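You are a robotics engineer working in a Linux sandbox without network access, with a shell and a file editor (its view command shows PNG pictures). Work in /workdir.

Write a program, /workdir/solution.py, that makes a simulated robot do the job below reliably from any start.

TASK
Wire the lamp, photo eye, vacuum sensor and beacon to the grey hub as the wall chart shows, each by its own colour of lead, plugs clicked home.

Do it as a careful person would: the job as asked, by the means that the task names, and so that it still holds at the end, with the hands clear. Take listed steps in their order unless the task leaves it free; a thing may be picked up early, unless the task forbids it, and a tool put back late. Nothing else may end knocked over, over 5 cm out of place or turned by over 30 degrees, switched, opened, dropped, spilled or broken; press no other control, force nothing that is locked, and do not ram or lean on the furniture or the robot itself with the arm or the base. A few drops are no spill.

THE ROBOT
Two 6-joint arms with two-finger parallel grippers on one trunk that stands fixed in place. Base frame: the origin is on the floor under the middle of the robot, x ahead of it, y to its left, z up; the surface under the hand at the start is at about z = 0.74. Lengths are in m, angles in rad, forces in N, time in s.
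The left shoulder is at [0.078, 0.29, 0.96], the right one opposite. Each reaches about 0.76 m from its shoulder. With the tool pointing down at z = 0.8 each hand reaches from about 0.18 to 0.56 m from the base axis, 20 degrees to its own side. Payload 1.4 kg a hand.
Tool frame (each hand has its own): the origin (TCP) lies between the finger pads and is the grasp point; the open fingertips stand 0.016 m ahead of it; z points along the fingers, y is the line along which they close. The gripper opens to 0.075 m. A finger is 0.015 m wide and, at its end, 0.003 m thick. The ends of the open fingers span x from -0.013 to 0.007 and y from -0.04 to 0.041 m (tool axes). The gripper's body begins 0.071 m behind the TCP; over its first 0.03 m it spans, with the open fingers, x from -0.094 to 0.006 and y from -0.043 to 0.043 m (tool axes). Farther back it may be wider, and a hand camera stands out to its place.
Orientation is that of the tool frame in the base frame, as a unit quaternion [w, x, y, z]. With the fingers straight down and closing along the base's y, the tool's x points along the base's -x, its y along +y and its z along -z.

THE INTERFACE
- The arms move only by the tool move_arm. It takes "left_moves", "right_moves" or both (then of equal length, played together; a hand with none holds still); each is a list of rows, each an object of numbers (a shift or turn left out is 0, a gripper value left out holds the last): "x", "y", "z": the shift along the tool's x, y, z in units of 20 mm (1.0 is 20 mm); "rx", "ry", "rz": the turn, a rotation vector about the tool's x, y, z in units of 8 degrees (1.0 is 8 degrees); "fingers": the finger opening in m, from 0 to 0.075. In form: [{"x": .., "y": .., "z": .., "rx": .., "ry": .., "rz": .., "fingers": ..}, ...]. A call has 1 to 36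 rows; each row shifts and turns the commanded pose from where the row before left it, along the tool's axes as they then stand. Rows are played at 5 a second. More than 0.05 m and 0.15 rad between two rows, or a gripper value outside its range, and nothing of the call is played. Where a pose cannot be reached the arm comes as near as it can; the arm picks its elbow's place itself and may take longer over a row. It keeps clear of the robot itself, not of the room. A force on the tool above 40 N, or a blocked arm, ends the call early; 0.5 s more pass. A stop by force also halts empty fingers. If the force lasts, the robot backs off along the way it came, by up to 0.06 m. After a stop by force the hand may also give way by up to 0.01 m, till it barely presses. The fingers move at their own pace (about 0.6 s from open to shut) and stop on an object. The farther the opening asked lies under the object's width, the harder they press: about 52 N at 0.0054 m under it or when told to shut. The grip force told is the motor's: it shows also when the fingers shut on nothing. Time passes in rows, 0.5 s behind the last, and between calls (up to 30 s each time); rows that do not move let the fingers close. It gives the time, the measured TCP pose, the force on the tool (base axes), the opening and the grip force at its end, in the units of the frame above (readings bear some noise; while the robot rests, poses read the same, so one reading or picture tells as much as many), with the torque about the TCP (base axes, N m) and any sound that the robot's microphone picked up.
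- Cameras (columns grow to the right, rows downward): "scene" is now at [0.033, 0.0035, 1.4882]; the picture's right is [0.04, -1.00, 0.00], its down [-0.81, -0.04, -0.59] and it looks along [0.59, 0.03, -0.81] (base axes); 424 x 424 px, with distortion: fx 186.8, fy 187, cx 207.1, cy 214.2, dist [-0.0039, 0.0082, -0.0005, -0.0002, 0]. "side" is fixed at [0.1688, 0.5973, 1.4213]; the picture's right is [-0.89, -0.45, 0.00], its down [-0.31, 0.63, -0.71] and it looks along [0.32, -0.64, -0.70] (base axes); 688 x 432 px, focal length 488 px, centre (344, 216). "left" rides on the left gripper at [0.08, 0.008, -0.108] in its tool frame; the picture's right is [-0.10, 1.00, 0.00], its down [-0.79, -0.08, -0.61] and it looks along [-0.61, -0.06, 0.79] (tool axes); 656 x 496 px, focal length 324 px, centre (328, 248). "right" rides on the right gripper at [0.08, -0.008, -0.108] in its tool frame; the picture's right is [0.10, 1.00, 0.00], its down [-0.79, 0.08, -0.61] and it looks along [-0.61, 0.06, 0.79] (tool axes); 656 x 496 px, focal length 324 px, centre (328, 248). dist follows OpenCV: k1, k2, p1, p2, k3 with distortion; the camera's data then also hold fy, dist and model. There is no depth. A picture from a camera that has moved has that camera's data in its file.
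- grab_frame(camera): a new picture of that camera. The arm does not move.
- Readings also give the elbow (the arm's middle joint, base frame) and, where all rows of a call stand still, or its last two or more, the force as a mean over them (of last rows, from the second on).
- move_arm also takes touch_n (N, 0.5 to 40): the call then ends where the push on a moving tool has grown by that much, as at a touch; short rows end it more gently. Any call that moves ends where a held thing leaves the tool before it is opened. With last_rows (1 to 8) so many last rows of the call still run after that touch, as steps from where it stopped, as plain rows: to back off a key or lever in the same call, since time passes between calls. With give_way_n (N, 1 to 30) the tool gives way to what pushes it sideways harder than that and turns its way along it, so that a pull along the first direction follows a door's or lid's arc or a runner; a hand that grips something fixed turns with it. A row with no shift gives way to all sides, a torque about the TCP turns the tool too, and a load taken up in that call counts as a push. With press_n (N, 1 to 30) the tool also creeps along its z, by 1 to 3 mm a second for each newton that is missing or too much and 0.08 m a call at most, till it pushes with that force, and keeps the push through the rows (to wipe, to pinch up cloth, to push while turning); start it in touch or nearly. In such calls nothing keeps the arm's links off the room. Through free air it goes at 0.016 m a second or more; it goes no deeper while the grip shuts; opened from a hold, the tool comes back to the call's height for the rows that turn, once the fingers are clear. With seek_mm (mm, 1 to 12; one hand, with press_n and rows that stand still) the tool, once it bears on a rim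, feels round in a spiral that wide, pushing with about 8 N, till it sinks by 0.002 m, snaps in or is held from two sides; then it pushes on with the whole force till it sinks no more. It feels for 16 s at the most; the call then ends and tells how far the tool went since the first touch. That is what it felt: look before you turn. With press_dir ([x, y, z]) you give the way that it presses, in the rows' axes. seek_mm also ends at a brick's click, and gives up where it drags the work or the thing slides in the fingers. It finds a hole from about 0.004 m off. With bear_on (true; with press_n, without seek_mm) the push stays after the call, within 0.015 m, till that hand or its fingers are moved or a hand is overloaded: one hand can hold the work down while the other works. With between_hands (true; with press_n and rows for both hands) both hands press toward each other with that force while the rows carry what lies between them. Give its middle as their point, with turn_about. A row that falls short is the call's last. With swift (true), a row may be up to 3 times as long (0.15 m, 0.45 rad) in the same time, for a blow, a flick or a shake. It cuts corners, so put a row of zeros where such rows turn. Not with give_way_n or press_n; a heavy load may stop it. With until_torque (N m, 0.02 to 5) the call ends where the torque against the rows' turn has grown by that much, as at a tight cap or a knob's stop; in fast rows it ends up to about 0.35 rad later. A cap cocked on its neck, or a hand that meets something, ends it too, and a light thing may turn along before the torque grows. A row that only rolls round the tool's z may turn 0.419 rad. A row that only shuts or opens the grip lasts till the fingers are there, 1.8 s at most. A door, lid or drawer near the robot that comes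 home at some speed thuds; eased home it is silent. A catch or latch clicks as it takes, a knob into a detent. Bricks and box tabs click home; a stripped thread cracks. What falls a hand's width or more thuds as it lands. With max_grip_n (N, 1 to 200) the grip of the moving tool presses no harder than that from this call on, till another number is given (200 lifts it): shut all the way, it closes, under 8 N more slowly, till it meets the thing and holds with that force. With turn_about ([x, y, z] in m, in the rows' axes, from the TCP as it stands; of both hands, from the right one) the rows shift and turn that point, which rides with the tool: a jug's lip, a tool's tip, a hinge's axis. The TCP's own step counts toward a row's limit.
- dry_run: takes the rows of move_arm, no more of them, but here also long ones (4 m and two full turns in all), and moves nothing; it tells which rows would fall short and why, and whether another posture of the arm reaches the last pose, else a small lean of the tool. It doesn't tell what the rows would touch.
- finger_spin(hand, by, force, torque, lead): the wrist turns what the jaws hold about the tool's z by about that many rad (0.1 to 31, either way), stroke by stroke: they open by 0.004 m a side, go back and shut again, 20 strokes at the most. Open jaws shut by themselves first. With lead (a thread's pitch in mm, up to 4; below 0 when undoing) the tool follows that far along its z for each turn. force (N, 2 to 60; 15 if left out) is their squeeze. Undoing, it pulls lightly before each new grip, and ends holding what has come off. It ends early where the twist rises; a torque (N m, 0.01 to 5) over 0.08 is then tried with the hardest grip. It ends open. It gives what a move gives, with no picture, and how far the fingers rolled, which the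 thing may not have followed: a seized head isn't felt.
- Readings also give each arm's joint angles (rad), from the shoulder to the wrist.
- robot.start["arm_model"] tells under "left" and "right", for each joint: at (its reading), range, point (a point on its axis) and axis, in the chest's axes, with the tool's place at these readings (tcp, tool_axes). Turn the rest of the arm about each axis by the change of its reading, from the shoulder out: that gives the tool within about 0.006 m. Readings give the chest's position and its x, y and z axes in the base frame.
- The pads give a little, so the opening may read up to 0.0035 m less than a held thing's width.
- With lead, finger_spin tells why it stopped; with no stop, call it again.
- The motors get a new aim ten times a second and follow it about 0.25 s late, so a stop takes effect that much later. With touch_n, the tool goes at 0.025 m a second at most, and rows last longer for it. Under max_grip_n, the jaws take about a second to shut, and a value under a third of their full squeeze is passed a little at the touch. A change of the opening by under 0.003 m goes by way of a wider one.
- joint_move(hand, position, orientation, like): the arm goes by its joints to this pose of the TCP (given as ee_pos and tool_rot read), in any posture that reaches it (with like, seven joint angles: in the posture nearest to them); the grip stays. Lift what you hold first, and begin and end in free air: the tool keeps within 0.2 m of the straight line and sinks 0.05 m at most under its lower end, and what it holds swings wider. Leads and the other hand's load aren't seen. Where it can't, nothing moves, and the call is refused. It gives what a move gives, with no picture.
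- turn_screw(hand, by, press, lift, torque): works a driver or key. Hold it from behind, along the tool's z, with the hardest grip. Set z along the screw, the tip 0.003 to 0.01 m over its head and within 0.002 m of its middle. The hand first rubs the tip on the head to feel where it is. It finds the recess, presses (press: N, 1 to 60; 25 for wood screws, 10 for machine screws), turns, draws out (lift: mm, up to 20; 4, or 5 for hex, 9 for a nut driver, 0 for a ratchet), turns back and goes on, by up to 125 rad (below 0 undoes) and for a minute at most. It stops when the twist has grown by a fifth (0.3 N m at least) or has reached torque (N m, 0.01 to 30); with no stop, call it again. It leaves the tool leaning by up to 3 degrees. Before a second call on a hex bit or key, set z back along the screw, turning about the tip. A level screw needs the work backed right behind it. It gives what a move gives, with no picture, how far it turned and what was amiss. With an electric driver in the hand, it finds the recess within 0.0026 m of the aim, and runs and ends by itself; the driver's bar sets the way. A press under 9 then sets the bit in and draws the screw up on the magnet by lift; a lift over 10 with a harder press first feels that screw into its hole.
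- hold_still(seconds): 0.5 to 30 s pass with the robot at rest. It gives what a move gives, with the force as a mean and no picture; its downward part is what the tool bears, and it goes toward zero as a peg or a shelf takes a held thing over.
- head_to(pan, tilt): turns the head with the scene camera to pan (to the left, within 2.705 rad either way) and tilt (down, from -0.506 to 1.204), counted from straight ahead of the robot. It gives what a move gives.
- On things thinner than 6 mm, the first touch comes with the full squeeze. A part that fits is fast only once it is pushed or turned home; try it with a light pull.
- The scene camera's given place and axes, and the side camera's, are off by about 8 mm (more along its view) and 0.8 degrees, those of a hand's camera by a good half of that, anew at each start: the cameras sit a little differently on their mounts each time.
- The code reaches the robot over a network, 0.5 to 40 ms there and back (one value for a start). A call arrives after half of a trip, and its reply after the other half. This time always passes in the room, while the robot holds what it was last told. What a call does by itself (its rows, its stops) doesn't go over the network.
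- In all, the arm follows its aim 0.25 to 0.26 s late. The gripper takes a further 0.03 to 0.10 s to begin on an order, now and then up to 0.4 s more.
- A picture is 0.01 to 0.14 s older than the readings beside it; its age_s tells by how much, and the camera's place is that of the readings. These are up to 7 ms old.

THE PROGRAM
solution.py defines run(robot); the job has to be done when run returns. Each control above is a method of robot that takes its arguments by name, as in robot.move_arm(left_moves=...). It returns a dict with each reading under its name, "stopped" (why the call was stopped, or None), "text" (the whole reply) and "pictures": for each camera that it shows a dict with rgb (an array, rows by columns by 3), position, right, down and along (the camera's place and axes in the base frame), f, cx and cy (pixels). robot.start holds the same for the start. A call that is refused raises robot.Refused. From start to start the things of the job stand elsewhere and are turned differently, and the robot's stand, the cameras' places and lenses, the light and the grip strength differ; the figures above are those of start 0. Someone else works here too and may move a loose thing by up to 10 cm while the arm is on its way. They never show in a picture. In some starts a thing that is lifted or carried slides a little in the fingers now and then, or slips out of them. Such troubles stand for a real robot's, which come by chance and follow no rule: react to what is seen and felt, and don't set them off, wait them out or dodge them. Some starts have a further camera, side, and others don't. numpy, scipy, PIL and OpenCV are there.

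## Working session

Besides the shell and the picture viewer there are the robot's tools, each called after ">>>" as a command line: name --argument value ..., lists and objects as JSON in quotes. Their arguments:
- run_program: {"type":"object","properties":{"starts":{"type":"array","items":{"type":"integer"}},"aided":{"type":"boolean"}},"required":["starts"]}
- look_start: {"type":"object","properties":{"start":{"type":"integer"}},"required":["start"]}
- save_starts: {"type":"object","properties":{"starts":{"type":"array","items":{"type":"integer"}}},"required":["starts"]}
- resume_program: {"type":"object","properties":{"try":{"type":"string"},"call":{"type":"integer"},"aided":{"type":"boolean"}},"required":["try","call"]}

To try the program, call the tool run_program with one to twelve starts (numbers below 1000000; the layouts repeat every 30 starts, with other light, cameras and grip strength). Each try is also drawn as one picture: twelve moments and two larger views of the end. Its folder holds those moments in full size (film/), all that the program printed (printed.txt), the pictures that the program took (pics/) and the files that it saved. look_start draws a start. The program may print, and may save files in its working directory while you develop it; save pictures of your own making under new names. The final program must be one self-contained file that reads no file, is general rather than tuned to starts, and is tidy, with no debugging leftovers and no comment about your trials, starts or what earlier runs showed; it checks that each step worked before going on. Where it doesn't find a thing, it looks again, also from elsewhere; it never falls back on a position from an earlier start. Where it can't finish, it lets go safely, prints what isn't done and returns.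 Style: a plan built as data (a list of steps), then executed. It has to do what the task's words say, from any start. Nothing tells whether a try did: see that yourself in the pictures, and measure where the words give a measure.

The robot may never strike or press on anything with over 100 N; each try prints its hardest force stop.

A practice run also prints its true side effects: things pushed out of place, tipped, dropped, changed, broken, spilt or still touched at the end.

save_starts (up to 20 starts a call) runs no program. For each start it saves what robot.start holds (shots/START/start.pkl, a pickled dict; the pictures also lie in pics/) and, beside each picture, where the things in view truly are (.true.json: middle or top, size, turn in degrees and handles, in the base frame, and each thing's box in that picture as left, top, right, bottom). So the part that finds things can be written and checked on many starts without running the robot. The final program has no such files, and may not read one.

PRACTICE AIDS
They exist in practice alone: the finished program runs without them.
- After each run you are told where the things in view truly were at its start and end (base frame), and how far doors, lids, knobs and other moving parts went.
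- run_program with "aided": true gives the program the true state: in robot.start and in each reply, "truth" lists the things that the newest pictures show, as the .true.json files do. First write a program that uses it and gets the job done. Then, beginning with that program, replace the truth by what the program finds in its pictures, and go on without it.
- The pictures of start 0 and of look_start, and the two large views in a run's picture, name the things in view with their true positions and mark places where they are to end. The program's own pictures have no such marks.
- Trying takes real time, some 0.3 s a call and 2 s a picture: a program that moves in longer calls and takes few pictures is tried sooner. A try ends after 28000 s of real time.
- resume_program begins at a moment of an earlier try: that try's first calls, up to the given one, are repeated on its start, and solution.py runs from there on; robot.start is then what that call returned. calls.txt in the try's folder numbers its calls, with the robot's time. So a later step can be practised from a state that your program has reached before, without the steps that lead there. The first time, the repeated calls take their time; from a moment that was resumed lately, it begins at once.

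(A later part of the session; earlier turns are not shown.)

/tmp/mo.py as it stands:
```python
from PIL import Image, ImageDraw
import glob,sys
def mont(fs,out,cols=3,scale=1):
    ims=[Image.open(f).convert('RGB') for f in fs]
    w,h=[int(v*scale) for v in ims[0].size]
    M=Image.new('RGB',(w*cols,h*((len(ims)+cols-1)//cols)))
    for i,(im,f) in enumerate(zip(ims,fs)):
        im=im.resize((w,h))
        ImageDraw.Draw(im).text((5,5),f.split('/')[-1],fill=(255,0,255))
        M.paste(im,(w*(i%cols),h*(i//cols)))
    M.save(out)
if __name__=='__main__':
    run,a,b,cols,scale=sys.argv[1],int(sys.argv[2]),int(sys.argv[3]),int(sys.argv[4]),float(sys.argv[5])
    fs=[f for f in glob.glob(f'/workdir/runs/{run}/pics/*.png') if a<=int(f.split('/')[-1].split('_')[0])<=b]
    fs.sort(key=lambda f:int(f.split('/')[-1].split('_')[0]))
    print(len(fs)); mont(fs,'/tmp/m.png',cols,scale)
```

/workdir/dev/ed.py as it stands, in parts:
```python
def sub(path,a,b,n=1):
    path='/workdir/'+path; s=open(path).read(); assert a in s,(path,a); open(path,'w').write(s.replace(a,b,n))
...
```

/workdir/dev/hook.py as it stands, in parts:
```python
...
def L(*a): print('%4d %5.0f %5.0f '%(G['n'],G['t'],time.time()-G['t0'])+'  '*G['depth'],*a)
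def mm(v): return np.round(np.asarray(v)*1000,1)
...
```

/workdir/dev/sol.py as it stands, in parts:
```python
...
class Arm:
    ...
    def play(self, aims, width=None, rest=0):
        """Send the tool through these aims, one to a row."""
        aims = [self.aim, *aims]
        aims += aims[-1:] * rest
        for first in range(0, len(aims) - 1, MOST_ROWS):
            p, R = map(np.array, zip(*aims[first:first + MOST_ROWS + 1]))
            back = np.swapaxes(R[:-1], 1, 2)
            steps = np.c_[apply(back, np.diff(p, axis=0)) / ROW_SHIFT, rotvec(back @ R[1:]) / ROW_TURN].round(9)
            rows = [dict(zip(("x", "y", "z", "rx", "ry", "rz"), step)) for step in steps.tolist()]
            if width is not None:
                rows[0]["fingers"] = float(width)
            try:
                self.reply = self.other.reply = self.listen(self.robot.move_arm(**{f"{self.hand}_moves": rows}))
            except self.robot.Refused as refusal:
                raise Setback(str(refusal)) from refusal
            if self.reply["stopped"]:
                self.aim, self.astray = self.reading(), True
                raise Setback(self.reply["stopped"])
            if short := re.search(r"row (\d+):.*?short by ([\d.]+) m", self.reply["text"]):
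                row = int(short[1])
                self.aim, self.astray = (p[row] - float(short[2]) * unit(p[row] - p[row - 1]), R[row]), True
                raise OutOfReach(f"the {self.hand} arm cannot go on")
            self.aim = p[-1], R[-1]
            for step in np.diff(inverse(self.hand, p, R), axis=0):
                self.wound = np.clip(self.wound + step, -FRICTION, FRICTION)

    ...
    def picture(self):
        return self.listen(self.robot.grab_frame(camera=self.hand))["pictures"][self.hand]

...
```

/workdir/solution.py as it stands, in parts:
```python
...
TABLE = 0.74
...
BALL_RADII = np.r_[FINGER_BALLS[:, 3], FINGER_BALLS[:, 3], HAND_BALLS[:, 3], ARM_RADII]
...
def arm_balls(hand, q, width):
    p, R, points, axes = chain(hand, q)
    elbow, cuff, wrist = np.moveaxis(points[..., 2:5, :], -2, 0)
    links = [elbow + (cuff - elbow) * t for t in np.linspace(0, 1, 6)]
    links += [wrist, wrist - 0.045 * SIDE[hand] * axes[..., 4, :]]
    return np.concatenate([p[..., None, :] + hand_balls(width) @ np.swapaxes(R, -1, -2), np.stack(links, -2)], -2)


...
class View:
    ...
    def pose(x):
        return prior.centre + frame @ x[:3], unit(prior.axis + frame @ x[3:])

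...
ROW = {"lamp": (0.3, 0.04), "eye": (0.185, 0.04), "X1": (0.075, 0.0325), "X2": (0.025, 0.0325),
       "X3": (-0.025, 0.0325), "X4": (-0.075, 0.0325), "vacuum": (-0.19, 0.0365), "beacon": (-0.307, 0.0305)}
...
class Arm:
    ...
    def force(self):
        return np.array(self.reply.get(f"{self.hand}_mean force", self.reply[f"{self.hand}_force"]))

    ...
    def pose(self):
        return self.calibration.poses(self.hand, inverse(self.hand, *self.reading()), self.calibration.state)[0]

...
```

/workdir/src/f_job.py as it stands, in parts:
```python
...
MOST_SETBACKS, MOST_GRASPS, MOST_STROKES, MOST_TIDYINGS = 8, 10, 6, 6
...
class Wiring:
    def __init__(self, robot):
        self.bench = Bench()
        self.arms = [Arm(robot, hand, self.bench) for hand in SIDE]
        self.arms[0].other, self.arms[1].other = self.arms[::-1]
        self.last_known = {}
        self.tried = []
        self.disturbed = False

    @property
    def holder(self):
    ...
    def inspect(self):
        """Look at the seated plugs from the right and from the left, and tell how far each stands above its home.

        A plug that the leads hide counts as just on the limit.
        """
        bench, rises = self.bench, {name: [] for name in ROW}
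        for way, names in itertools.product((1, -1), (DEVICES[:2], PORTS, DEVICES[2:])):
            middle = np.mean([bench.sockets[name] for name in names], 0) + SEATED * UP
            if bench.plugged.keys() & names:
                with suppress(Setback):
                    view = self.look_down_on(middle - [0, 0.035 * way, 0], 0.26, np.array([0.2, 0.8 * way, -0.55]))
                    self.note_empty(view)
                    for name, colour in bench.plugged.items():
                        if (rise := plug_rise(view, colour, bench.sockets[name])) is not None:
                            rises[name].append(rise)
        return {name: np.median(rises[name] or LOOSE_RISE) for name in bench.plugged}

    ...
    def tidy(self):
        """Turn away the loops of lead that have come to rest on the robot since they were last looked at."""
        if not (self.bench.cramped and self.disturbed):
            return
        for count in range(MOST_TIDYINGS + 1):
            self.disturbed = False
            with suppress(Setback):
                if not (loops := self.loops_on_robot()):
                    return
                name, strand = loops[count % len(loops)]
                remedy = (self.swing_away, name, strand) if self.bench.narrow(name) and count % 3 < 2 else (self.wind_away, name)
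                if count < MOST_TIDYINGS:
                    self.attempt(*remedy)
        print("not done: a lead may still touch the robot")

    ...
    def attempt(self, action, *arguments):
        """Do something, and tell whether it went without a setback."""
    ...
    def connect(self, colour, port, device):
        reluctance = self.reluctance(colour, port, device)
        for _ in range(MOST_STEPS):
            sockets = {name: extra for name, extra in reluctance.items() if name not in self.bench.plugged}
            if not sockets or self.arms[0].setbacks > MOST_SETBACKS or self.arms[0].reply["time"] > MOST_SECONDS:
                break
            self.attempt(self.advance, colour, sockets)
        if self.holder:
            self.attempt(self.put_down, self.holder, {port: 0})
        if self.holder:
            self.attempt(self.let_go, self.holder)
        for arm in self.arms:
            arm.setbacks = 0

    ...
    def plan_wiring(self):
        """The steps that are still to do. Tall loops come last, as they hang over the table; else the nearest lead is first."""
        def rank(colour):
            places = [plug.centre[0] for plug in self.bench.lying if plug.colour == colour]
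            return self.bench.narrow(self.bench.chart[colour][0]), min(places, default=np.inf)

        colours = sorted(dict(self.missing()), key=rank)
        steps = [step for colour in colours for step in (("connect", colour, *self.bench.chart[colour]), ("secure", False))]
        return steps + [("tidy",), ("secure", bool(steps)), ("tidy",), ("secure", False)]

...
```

View /workdir/runs/059_start417/film.png

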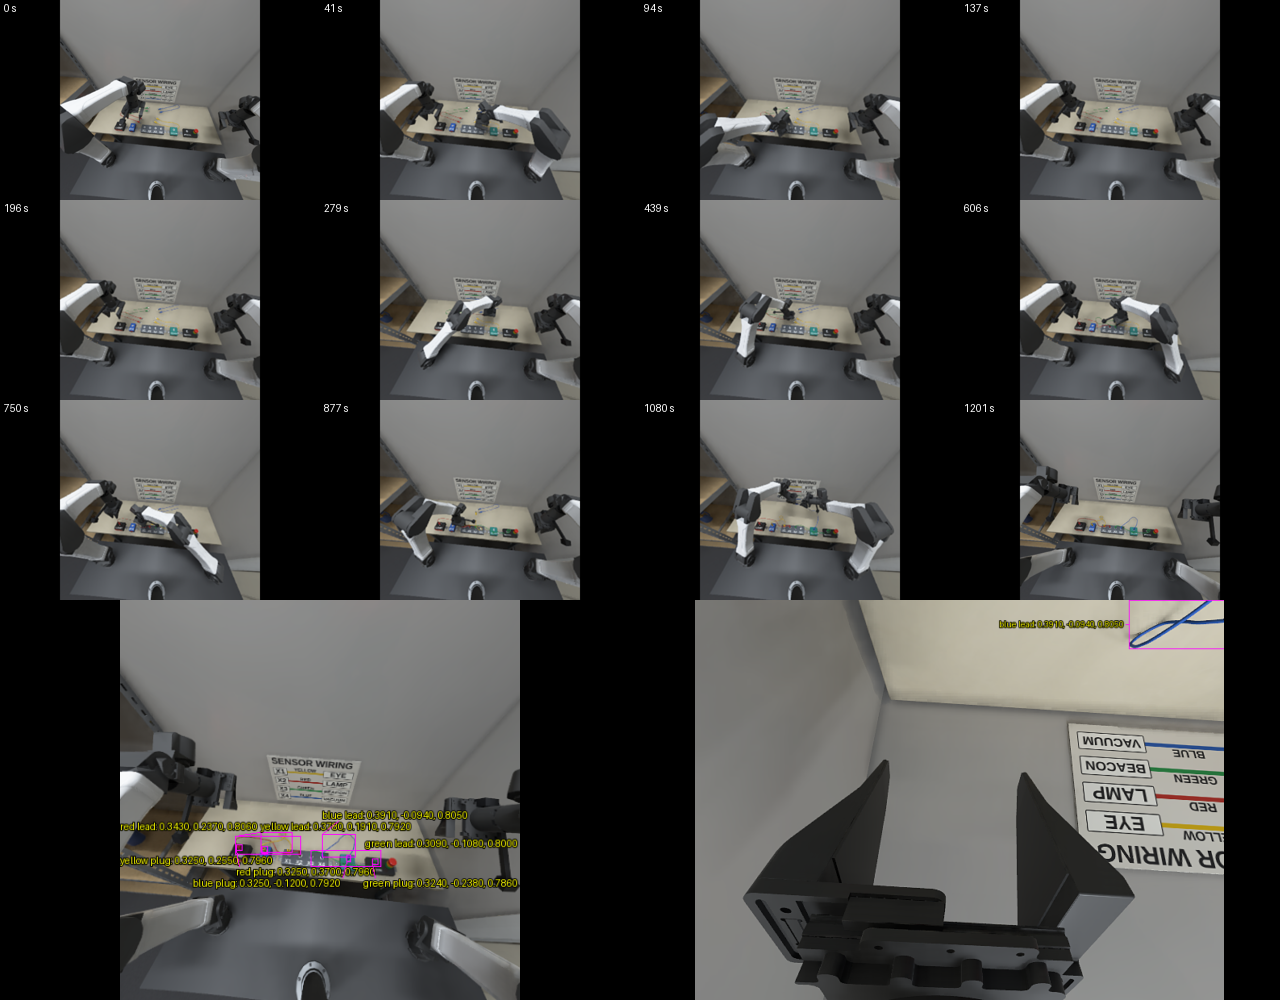

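```bash
cd /workdir; python3 /tmp/mo.py 059_start417 104 235 6 0.5; sed -n '90,235p' runs/059_start417/calls.txt | sed 's/move_arm/m/; s/grab_frame/G/; s/ s / /' | tr '\n' ';'
```

```text
23
90 154.6 G;91 155.4 m;92 156.2 m;93 157.3 m;94 158.4 m;95 159.3 m;96 160.5 m;97 161.6 m;98 162.8 m;99 166.4 m;100 169.9 m;101 170.0 G;102 174.0 m;103 179.2 m;104 179.2 G;105 182.1 m;106 183.6 m;107 183.7 G;108 184.5 m;109 185.3 m;110 186.5 m;111 187.2 m;112 188.0 m;113 188.7 m;114 189.9 m;115 191.0 m;116 192.2 m;117 195.9 m;118 199.5 m;119 199.5 G;120 203.7 m;121 208.1 m;122 208.1 G;123 210.0 m;124 211.5 m;125 211.6 G;126 212.4 m;127 213.1 m;128 213.9 m;129 214.6 m;130 215.3 m;131 216.1 m;132 217.2 m;133 218.2 m;134 219.3 m;135 220.5 m;136 221.6 m;137 225.2 m;138 229.6 m;139 229.6 G;140 234.5 m;141 239.8 m;142 239.8 G;143 242.7 m;144 244.0 m;145 244.1 G;146 245.1 m;147 245.9 m;148 246.6 m;149 247.3 m;150 248.7 m;151 249.7 m;152 250.7 m;153 251.7 m;154 253.0 m;155 254.1 m;156 255.3 m;157 259.1 m;158 262.6 m;159 262.7 G;160 265.0 m;161 266.3 m;162 266.4 G;163 267.4 m;164 268.6 m;165 269.4 m;166 270.7 m;167 272.7 m;168 272.7 G;169 279.4 m;170 281.6 m;171 282.9 m;172 284.1 m;173 285.2 m;174 288.0 m;175 288.1 G;176 293.9 m;177 298.3 m;178 298.3 G;179 300.6 m;180 301.9 m;181 302.0 G;182 303.0 m;183 304.1 m;184 304.9 m;185 305.6 m;186 306.4 m;187 307.1 m;188 308.5 m;189 310.6 m;190 310.7 G;191 313.7 m;192 313.7 G;193 317.8 m;194 319.0 m;195 320.1 m;196 320.1 G;197 322.4 m;198 322.4 G;199 325.4 m;200 325.4 G;201 326.8 m;202 327.6 m;203 328.8 m;204 329.8 m;205 330.5 m;206 331.3 m;207 332.1 m;208 332.9 m;209 334.2 m;210 335.6 m;211 336.7 m;212 340.1 m;213 343.9 m;214 345.2 m;215 346.4 m;216 346.4 G;217 347.4 m;218 347.5 G;219 348.3 m;220 349.1 m;221 349.8 m;222 350.6 m;223 351.3 m;224 352.1 m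;225 353.8 m;226 355.6 m;227 357.9 m;228 359.3 m;229 360.4 m;230 361.6 m;231 362.4 joint_move;232 364.3 m;233 364.4 G;234 369.0 m;235 372.6 m;
```

View /tmp/m.png

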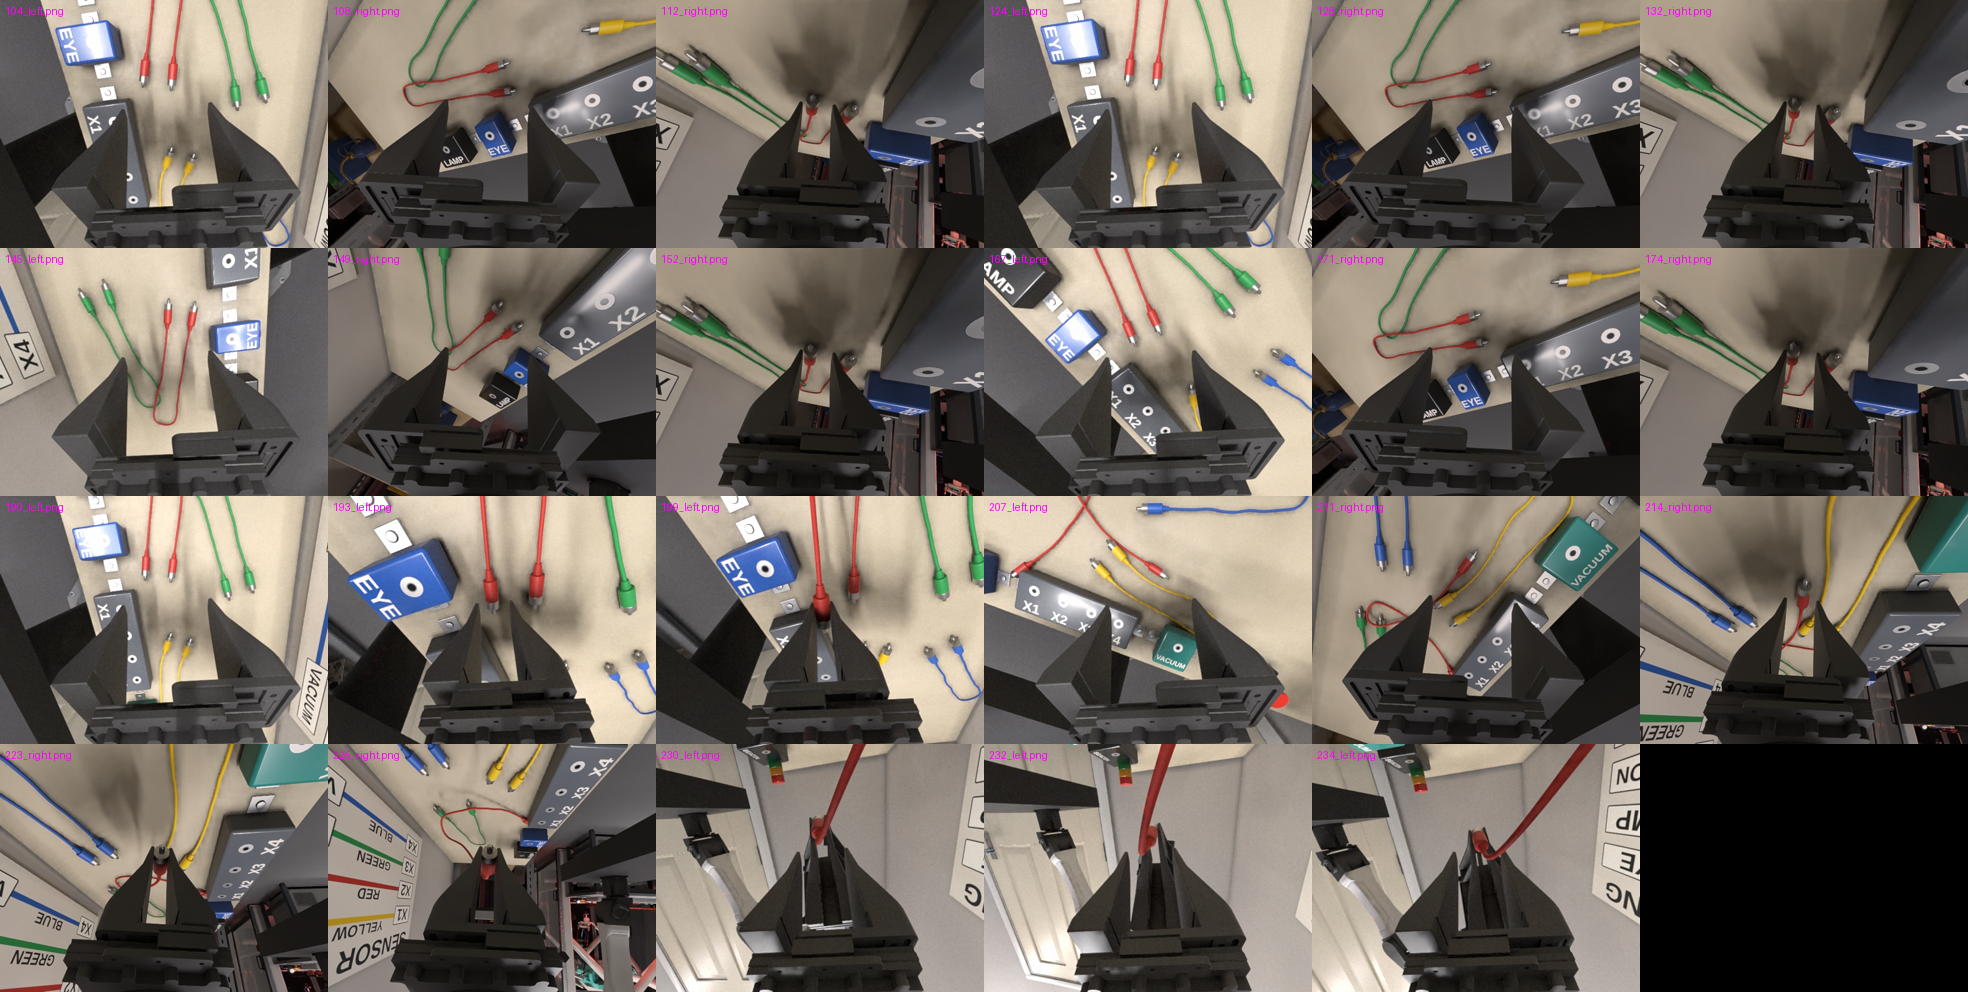

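```bash
cd /workdir; grep -h "rises" runs/058_*/log.txt runs/056_*/log.txt | cut -c1-170; echo; grep -c "press_again" runs/058_*/log.txt; grep -h "leant" runs/05[5678]_*/log.txt | cut -c1-300 | head; grep -h "held back" runs/058_*/log.txt | sort | uniq -c; diff -r src_v15 src_v16
```

```text
 633   884  1375  rises lamp -0.7 X2 0.2 X3 -0.2 beacon -0.7 X1 -0.1 eye -0.9 vacuum -0.2 X4 -0.0
 539   720  1215  rises lamp -0.9 X2 -0.2 X3 0.1 beacon -0.3 X1 -1.2 eye -0.4 vacuum -0.2 X4 0.5
 667   969  1575  rises X2 -0.5 lamp -0.8 X3 -0.3 beacon 0.4 X1 -0.7 eye -1.1 X4 -0.3 vacuum -0.1
 641   903  1661  rises X3 0.5 beacon -0.5 lamp -0.9 X2 -0.2 X1 0.7 eye 0.8 vacuum 0.2 X4 -0.7
 520   723  1335  rises lamp -0.3 X2 -0.7 X3 -0.2 beacon -0.9 eye 2.2 vacuum -0.3 X4 -1.4
 564   788  1407  rises lamp -0.3 X2 -0.8 X3 -0.4 beacon -0.7 vacuum -0.3 X4 -0.9 eye 0.2
 697   965  1734  rises lamp -0.3 X2 -0.6 X3 1.1 beacon -0.7 vacuum -0.3 X4 -1.3 eye -0.7 X1 -3.1
 571   768  1268  rises X3 0.2 beacon -0.4 lamp -0.4 X2 -0.2 X1 -0.4 eye -0.2 vacuum -0.3 X4 0.6
 540   728  1215  rises lamp -1.2 X2 -0.4 X3 0.1 beacon -0.7 X1 0.6 eye -0.6 vacuum -0.4 X4 -1.0
 555   769  1322  rises X2 -0.6 lamp -0.9 X3 0.2 beacon 0.3 X1 -0.6 eye -0.3 X4 -1.2 vacuum -0.3
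 547   756  1216  rises lamp -1.3 X2 0.1 X3 -0.1 beacon -0.6 X1 -1.2 eye -0.9 vacuum 0.2 X4 0.0
 519   702  1177  rises lamp -0.7 X2 -0.6 X3 -0.5 beacon -0.4 X1 -0.6 eye -0.5 vacuum 0.2 X4 0.5
 614   842  1473  rises lamp 0.0 X2 0.3 X3 -0.3 X1 -0.6 eye -0.4 vacuum -0.8 X4 -0.5 beacon 0.9
 580   780  1462  rises lamp -0.3 X2 -0.2 X3 -0.6 beacon 1.1 X1 -0.3 eye -0.9 vacuum -0.9 X4 -1.2
 581   818  1240  rises lamp -0.6 X2 0.2 X3 0.5 beacon -0.8 X1 -0.4 eye -0.5 vacuum -0.3 X4 -0.5
 609   816  1266  rises lamp -0.6 X2 -0.5 X3 0.0 X1 -0.5 eye -0.3 vacuum -0.0 X4 -0.9 beacon -0.3
 665   910  1408  rises X2 -1.3 lamp -0.9 X3 0.9 beacon -0.8 X1 -1.5 eye -1.1 X4 -0.2 vacuum -0.3
 595   798  1237  rises lamp -1.0 X2 0.3 X3 0.1 beacon -0.6 X1 -0.6 eye -1.0 vacuum -0.1 X4 0.7
 607   839  1261  rises lamp -0.8 X2 -0.4 X3 -0.2 beacon -0.6 X1 -0.5 eye -0.6 vacuum -0.5 X4 0.2
 548   754  1286  rises lamp -0.6 X2 -0.8 X3 -0.9 beacon -0.6 vacuum -1.0 X4 0.7
 576   789  1322  rises lamp -0.8 X2 -0.7 X3 -0.8 beacon -0.6 vacuum -0.5 X4 0.7
 851  1180  2076  rises lamp -0.8 X2 -0.9 X3 -0.6 beacon -0.5 vacuum -0.3 X4 -1.2 X1 -0.5 eye -0.6
 211   287   419  rises lamp -1.6 X2 -0.7
 586   765  1266  rises X2 0.1 lamp -0.8 X3 2.4 beacon 1.7 X1 -1.4 eye -1.0 vacuum -0.2 X4 0.7
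 551   751  1152  rises lamp -0.8 X2 -0.4 X3 0.7 beacon -0.2 X1 -0.4 eye -0.3 vacuum -0.4 X4 -0.9
 622   843  1340  rises lamp -1.2 X2 -0.0 X3 -0.3 beacon -0.0 X1 3.9 eye 0.7 vacuum 0.9 X4 0.9
 579   782  1233  rises lamp -0.6 X2 0.1 X3 -0.5 beacon -1.1 X1 -1.3 eye -0.6 vacuum 0.5 X4 0.4
 265   391   599  rises X2 -0.4 lamp -1.4
 642   896  1436  rises X2 0.4 lamp -0.9 beacon -0.4 X3 1.8 X1 -1.0 eye -0.7 X4 0.0 vacuum 0.0
 633   824  1554  rises lamp 0.7 X2 -0.2 X3 1.2 beacon 3.1 X1 0.3 vacuum -1.0 X4 0.7
 712   928  1693  rises X2 -0.6 X1 -0.6 vacuum 0.3 X4 0.7 beacon 0.5 X3 0.1 lamp 0.6

runs/058_start372/log.txt:0
runs/058_start373/log.txt:0
runs/058_start374/log.txt:0
runs/058_start375/log.txt:1
runs/058_start376/log.txt:2
runs/058_start377/log.txt:0
runs/058_start378/log.txt:0
runs/058_start379/log.txt:0
runs/058_start380/log.txt:0
runs/058_start381/log.txt:0
runs/058_start389/log.txt:1
runs/058_start401/log.txt:1
 872  1152  1932          TEXT ['the left forearm leant on something, up to 4 N']
 873  1154  1933          TEXT ['the left forearm leant on something, up to 26 N', 'stopped in row 3 (left hand): the arm was blocked; the commanded pose is now the measured one']
 874  1155  1934        TEXT ['left hand out of reach, approached as far as the arm can: row 3 (row 3: joint 4 at its end (1 is at the shoulder); short by 0.007 m and 0.0 rad)', 'the left forearm leant on something, up to 90 N', 'stopped in row 3 (left hand): the arm was blocked; the commanded pose 
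 875  1156  1936        TEXT ['the left forearm leant on something, up to 94 N', 'stopped (left hand): the arm was blocked (forearm on something outside); the commanded pose is now the measured one']
 876  1157  1937        TEXT ['the left forearm leant on something, up to 21 N', 'stopped in row 3 (left hand): the arm was blocked; the commanded pose is now the measured one']
 877  1158  1937        TEXT ['the left forearm leant on something, up to 8 N']
 878  1159  1938        TEXT ['left hand out of reach, approached as far as the arm can: row 1 (row 1: joint 4 at its end (1 is at the shoulder); short by 0.012 m and 0.017 rad)', 'the left forearm leant on something, up to 10 N']
 879  1160  1939        TEXT ['the left forearm leant on something, up to 14 N']
      2 setback: the left hand is held back
      1 setback: the right hand is held back
diff -r src_v15/f_job.py src_v16/f_job.py
5a6
> SURVEY_PLAN = [("find_row",), ("calibrate", "right"), ("calibrate", "left"), ("read_chart",)]
10c11
< LOOSE_RISE = 0.0007
---
> LOOSE_RISE = 0.0005
115c116,119
<         """Look at the seated plugs from the right and from the left, and tell how far each stands above its home."""
---
>         """Look at the seated plugs from the right and from the left, and tell how far each stands above its home.
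> 
>         A plug that the leads hide counts as just on the limit.
>         """
656c660
<         job.execute([("find_row",), ("calibrate", "right"), ("calibrate", "left"), ("read_chart",)])
---
>         job.execute(SURVEY_PLAN)
663a668,669
>     if "pop" in job.bench.heard:
>         print("not done: a plug was heard to come loose")
```

```bash
cd /workdir; sed -n 1,199p src/a_core.py; cat dev/smoke.py | head -40; cat dev/names.py; nproc
```

```text
"""Wire the lamp, photo eye, vacuum sensor and beacon to the hub as the wall chart shows.

The plugs lie flat and the sockets face up. So one hand picks a plug up by its front end,
the other takes it from behind and pushes it into its socket until it clicks.
"""
import itertools
import re
from collections import Counter
from contextlib import suppress
from dataclasses import dataclass, field

import cv2
import numpy as np
from scipy import ndimage
from scipy.spatial.transform import Rotation

UP = np.array([0.0, 0.0, 1.0])
TABLE = 0.74
COLOURS = ("red", "yellow", "green", "blue")

# A plug is measured along its axis from the middle of its coloured body toward the pin.
BODY_RADIUS, BODY_HALF, PIN_END, PIN_LENGTH = 0.0069, 0.0112, 0.0288, 0.008
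SEATED, PLUG_TOP = PIN_END - PIN_LENGTH, 0.048 * UP
RING_RADIUS = 0.0085


class Setback(Exception):
    """A step did not work out and may be tried again."""


class OutOfReach(Setback):
    """The arm has gone only as far as it can."""


# ---------------------------------------------------------------- geometry

def norm(v):
    return np.linalg.norm(v, axis=-1)


def unit(v):
    return v / np.maximum(norm(v), 1e-12)[..., None]


def dot(a, b):
    return (a * b).sum(-1)


def turn(vector):
    return Rotation.from_rotvec(vector).as_matrix()


def rotvec(matrix):
    return Rotation.from_matrix(matrix).as_rotvec()


def apply(R, v):
    return (R @ np.asarray(v)[..., None])[..., 0]


def heading(angle):
    return np.stack([np.cos(angle), np.sin(angle), 0 * angle], -1)


def grid(*axes):
    return [a.ravel() for a in np.meshgrid(*axes, indexing="ij")]


def thinned(points, spacing):
    return points[np.unique(np.round(points[:, :2] / spacing), axis=0, return_index=True)[1]]


def segment_distance(points, a, b):
    along = np.clip(dot(points - a, b - a) / dot(b - a, b - a), 0, 1)
    return norm(points - a - along[..., None] * (b - a))


def box_distance(points, low, high):
    out = np.maximum(np.subtract(low, points), points - high)
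    return norm(np.maximum(out, 0)) + np.minimum(out.max(-1), 0)


# ---------------------------------------------------------------- kinematics

SIDE = {"left": -1, "right": 1}
JOINT_LOW = np.array([-2.583, -1.536, 0.30, -1.536, 0.035, -2.059])
JOINT_HIGH = np.array([3.019, 2.059, 3.054, 1.536, 3.107, 2.059])
UPPER_ARM, FOREARM, WRIST_LINK = 0.264, 0.2523, 0.0739
ELBOW_ZERO, WRIST_ZERO = 1.811, 0.2404
WRIST = np.array([-0.0443, 0.0, -0.1664])
PAD = np.array([-0.0005, 0.0, 0.0105])
OPEN = 0.075
FINGERS_DOWN = np.diag([-1.0, 1.0, -1.0])


def arm_base(hand):
    return np.array([0.06, -0.3 * SIDE[hand], 0.96])


def inverse(hand, p, R):
    """Joint angles for tool poses."""
    side = SIDE[hand]
    wrist = p + R @ WRIST - arm_base(hand)
    azimuth = np.arctan2(wrist[..., 1], wrist[..., 0])
    out, x, z = heading(azimuth), R[..., 0], R[..., 2]
    pitch = np.arctan2(-z[..., 2], dot(z, out))
    swing = np.arcsin(np.clip(dot(z, np.cross(UP, out)), -1, 1))
    r = dot(wrist, out) - 0.02 - WRIST_LINK * np.cos(pitch)
    h = wrist[..., 2] + WRIST_LINK * np.sin(pitch)
    d, rise = np.hypot(r, h), np.arctan2(h, r)
    upper, lower = (np.arccos(np.clip((a * a + d * d - b * b) / (2 * a * d), -1, 1))
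                    for a, b in ((UPPER_ARM, FOREARM), (FOREARM, UPPER_ARM)))
    shoulder = np.pi / 2 - rise - upper
    level = -out * np.sin(pitch)[..., None] - UP * np.cos(pitch)[..., None]
    roll = np.arctan2(dot(np.cross(level, x), z), dot(level, x))
    return np.stack([side * azimuth, shoulder, lower - rise - shoulder + ELBOW_ZERO,
                     pitch - lower + rise - WRIST_ZERO, np.pi / 2 - side * swing, side * roll], -1)


def chain(hand, q):
    """Tool position and axes, and a point on each joint's axis with that axis."""
    side = SIDE[hand]
    out = heading(side * q[..., 0])
    across = np.cross(UP, out)
    _, q2, q3, q4, q5, q6 = np.moveaxis(q[..., None], -2, 0)

    def ray(dip):
        return out * np.cos(dip) - UP * np.sin(dip)

    slope = q2 + q3 - ELBOW_ZERO
    pitch, swing, roll = slope + q4 + WRIST_ZERO, side * (np.pi / 2 - q5), side * q6
    base = arm_base(hand) + 0 * out
    shoulder = base + 0.02 * out
    elbow = shoulder + UPPER_ARM * ray(q2 - np.pi / 2)
    cuff = elbow + FOREARM * ray(slope)
    wrist = cuff + WRIST_LINK * ray(pitch)
    z = ray(pitch) * np.cos(swing) + across * np.sin(swing)
    level = ray(pitch + np.pi / 2)
    x = level * np.cos(roll) + np.cross(z, level) * np.sin(roll)
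    R = np.stack([x, np.cross(z, x), z], -1)
    points = np.stack([base, shoulder, elbow, cuff, wrist, wrist], -2)
    axes = np.stack([side * UP + 0 * out, across, across, across, side * level, side * z], -2)
    return wrist - R @ WRIST, R, points, axes


def forward(hand, q):
    return chain(hand, q)[:2]


def joint_margin(q):
    return np.minimum(q - JOINT_LOW, JOINT_HIGH - q).min(-1)


def gravity_torque(hand, q):
    p, R, points, axes = chain(hand, q)
    _, shoulder, elbow, cuff, wrist, _ = np.moveaxis(points, -2, 0)
    masses = (((shoulder + elbow) / 2, 1.0, 1), (elbow, 0.4, 1), ((elbow + cuff) / 2, 0.7, 2),
              (cuff, 0.3, 2), (wrist, 0.4, 3), (p + R @ [-0.035, 0, -0.1], 0.9, 5))
    return sum(dot(np.cross(place[..., None, :] - points, -9.81 * mass * UP), axes) * (np.arange(6) <= link)
               for place, mass, link in masses)


# Balls (x, y, z, radius in the tool frame) that fill one finger and the rest of the hand.
FINGER_BALLS = np.array([
    [2, 1.3, 13, 3.5], [-4, 1.3, 13, 3.5], [2, 2, 6, 4], [-9, 2, 6, 4], [1, 3, -3, 5], [-16, 3, -2, 5],
    [-1, 4, -14, 7], [-23, 4, -12, 7], [-3, 8, -30, 10], [-20, 8, -30, 10], [-34, 6, -26, 8],
    [-6, 11, -50, 14], [-28, 11, -50, 14], [-48, 9, -42, 11], [-68, 11, -54, 12]]) / 1000
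HAND_BALLS = np.array(
    [[x, y, -86, 21] for x in (-78, -44, -10) for y in (-28, 0, 28)]
    + [[-44, 0, -125, 36], [15, 0, -128, 14], [40, 0, -128, 14], [62, 0, -128, 14], [88, 0, -118, 28]]) / 1000
ARM_RADII = [0.06, 0.05, 0.045, 0.045, 0.045, 0.052, 0.04, 0.04]
BALL_RADII = np.r_[FINGER_BALLS[:, 3], FINGER_BALLS[:, 3], HAND_BALLS[:, 3], ARM_RADII]


def hand_balls(width):
    finger = FINGER_BALLS[:, :3] + [0, width / 2, 0]
    return np.vstack([finger, finger * [1, -1, 1], HAND_BALLS[:, :3]])


def arm_balls(hand, q, width):
    p, R, points, axes = chain(hand, q)
    elbow, cuff, wrist = np.moveaxis(points[..., 2:5, :], -2, 0)
    links = [elbow + (cuff - elbow) * t for t in np.linspace(0, 1, 6)]
    links += [wrist, wrist - 0.045 * SIDE[hand] * axes[..., 4, :]]
    return np.concatenate([p[..., None, :] + hand_balls(width) @ np.swapaxes(R, -1, -2), np.stack(links, -2)], -2)


def gaps_between(mine, theirs):
    """The gap between each ball of one arm and the other arm."""
    squares = dot(mine, mine)[..., None] + dot(theirs, theirs)[..., None, :] - 2 * mine @ np.swapaxes(theirs, -1, -2)
    return (np.sqrt(abs(squares)) - BALL_RADII).min(-1) - BALL_RADII


def grasp_axes(axis, closing, angle):
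    """Tool axes that close along `closing`, with `axis` turned by `angle` from z toward x."""
    angle = np.asarray(angle)[..., None]
    third = np.cross(closing, axis)
    z = axis * np.cos(angle) - third * np.sin(angle)
    return np.stack([np.cross(closing, z), closing + 0 * z, z], -1)
import sol
PH,AN=sol.Wiring.push_home,sol.Arm.anchor
from twin import *
import twin
Arm.anchor=AN; n=[0]
_r=Fake.reply
def reply(s): r=_r(s); r.update({h+'_joint angles':[0]*7 for h in SIDE}); return r
Fake.reply=reply; Fake.joint_move=lambda s,**k:s.reply()
def ph(j,a,r):
    PH(j,a,r); n[0]+=1
    return n[0]%3==0 and twin.push_home(j,a,r)
Wiring.push_home=ph
print(sim(4,'red',0).text,n)
# poor man's pyflakes: undefined globals and unused top-level names
import ast,builtins,symtable,re
s=open('/workdir/dev/sol.py').read(); top=symtable.symtable(s,'s','exec'); G={x.get_name() for x in top.get_symbols() if x.is_assigned() or x.is_imported() or x.is_namespace()}
def walk(t):
    for x in t.get_symbols():
        n=x.get_name()
        if x.is_global() and x.is_referenced() and n not in G and not hasattr(builtins,n): print('undefined',n,t.get_name())
    for c in t.get_children(): walk(c)
walk(top)
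for n in list(G)+re.findall(r'def (\w+)',s):
    if len(re.findall(r'\b%s\b'%n,s))<2 and n not in('run','__init__'): print('unused',n)
print(len(s.split('\n')),'lines; longest',max(map(len,s.split('\n'))))
2
```

```bash
cd /workdir; cp solution.py /workdir/final_v16.py; cat > dev/e.py <<'E'
from ed import *
f='src/f_job.py'
sub(f,"        self.disturbed = False\n\n    @property","        self.disturbed = self.unchecked = False\n\n    @property")
sub(f,"""        bench, rises = self.bench, {name: [] for name in ROW}
""","""        bench, rises = self.bench, {name: [] for name in ROW}
        self.unchecked = False
""")
sub(f,"""                if count < MOST_TIDYINGS:
""","""                if count < MOST_TIDYINGS:
                    self.unchecked = True
""")
sub(f,"""                break
            self.attempt(self.advance, colour, sockets)
""","""                break
            self.unchecked = True
            self.attempt(self.advance, colour, sockets)
""")
sub(f,'''        """The steps that are still to do. Tall loops come last, as they hang over the table; else the nearest lead is first."""
''','''        """The steps that are still to do. Tall loops come last, as they hang over the table; else the nearest lead is first.

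        Moving one lead can tug at the others, so all plugs are inspected after the last such move.
        """
''')
sub(f,'("secure", bool(steps))','("secure", bool(steps) or self.unchecked)')
E
(cd dev; python3 e.py); cat >> dev/hook.py <<'E'
def guard(name):
    f=getattr(Arm,name)
    def g(a,*x,**k):
        F0=a.force
        try: return f(a,*x,**k)
        except Setback as e:
            if 'held back' in str(e):
                room=a.room(a.joints,a.width); b=arm_balls(a.hand,a.joints,a.width); low=b[:,2]-BALL_RADII-TABLE
                L('HELD',name,a.hand,'F0',F0.round(1),'F',a.force.round(1),'at',a.pose[0].round(3),'z',a.pose[1][:,2].round(2),'miss',mm(x[0]-a.pose[0]) if name=='settle' else '','room',mm(room.min()),room.argmin(),'low',mm(low[30:].min()),30+low[30:].argmin())
            raise
    setattr(Arm,name,g)
guard('settle'); guard('travel')
E
diff -r src_v16 src; dev/batch.sh
```

```text
diff -r src_v16/f_job.py src/f_job.py
21c21
<         self.disturbed = False
---
>         self.disturbed = self.unchecked = False
120a121
>         self.unchecked = False
553a555
>                     self.unchecked = True
616a619
>             self.unchecked = True
638c641,644
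<         """The steps that are still to do. Tall loops come last, as they hang over the table; else the nearest lead is first."""
---
>         """The steps that are still to do. Tall loops come last, as they hang over the table; else the nearest lead is first.
> 
>         Moving one lead can tug at the others, so all plugs are inspected after the last such move.
>         """
645c651
<         return steps + [("tidy",), ("secure", bool(steps)), ("tidy",), ("secure", False)]
---
>         return steps + [("tidy",), ("secure", bool(steps) or self.unchecked), ("tidy",), ("secure", False)]
2102 lines; longest 130
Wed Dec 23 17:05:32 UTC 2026
```

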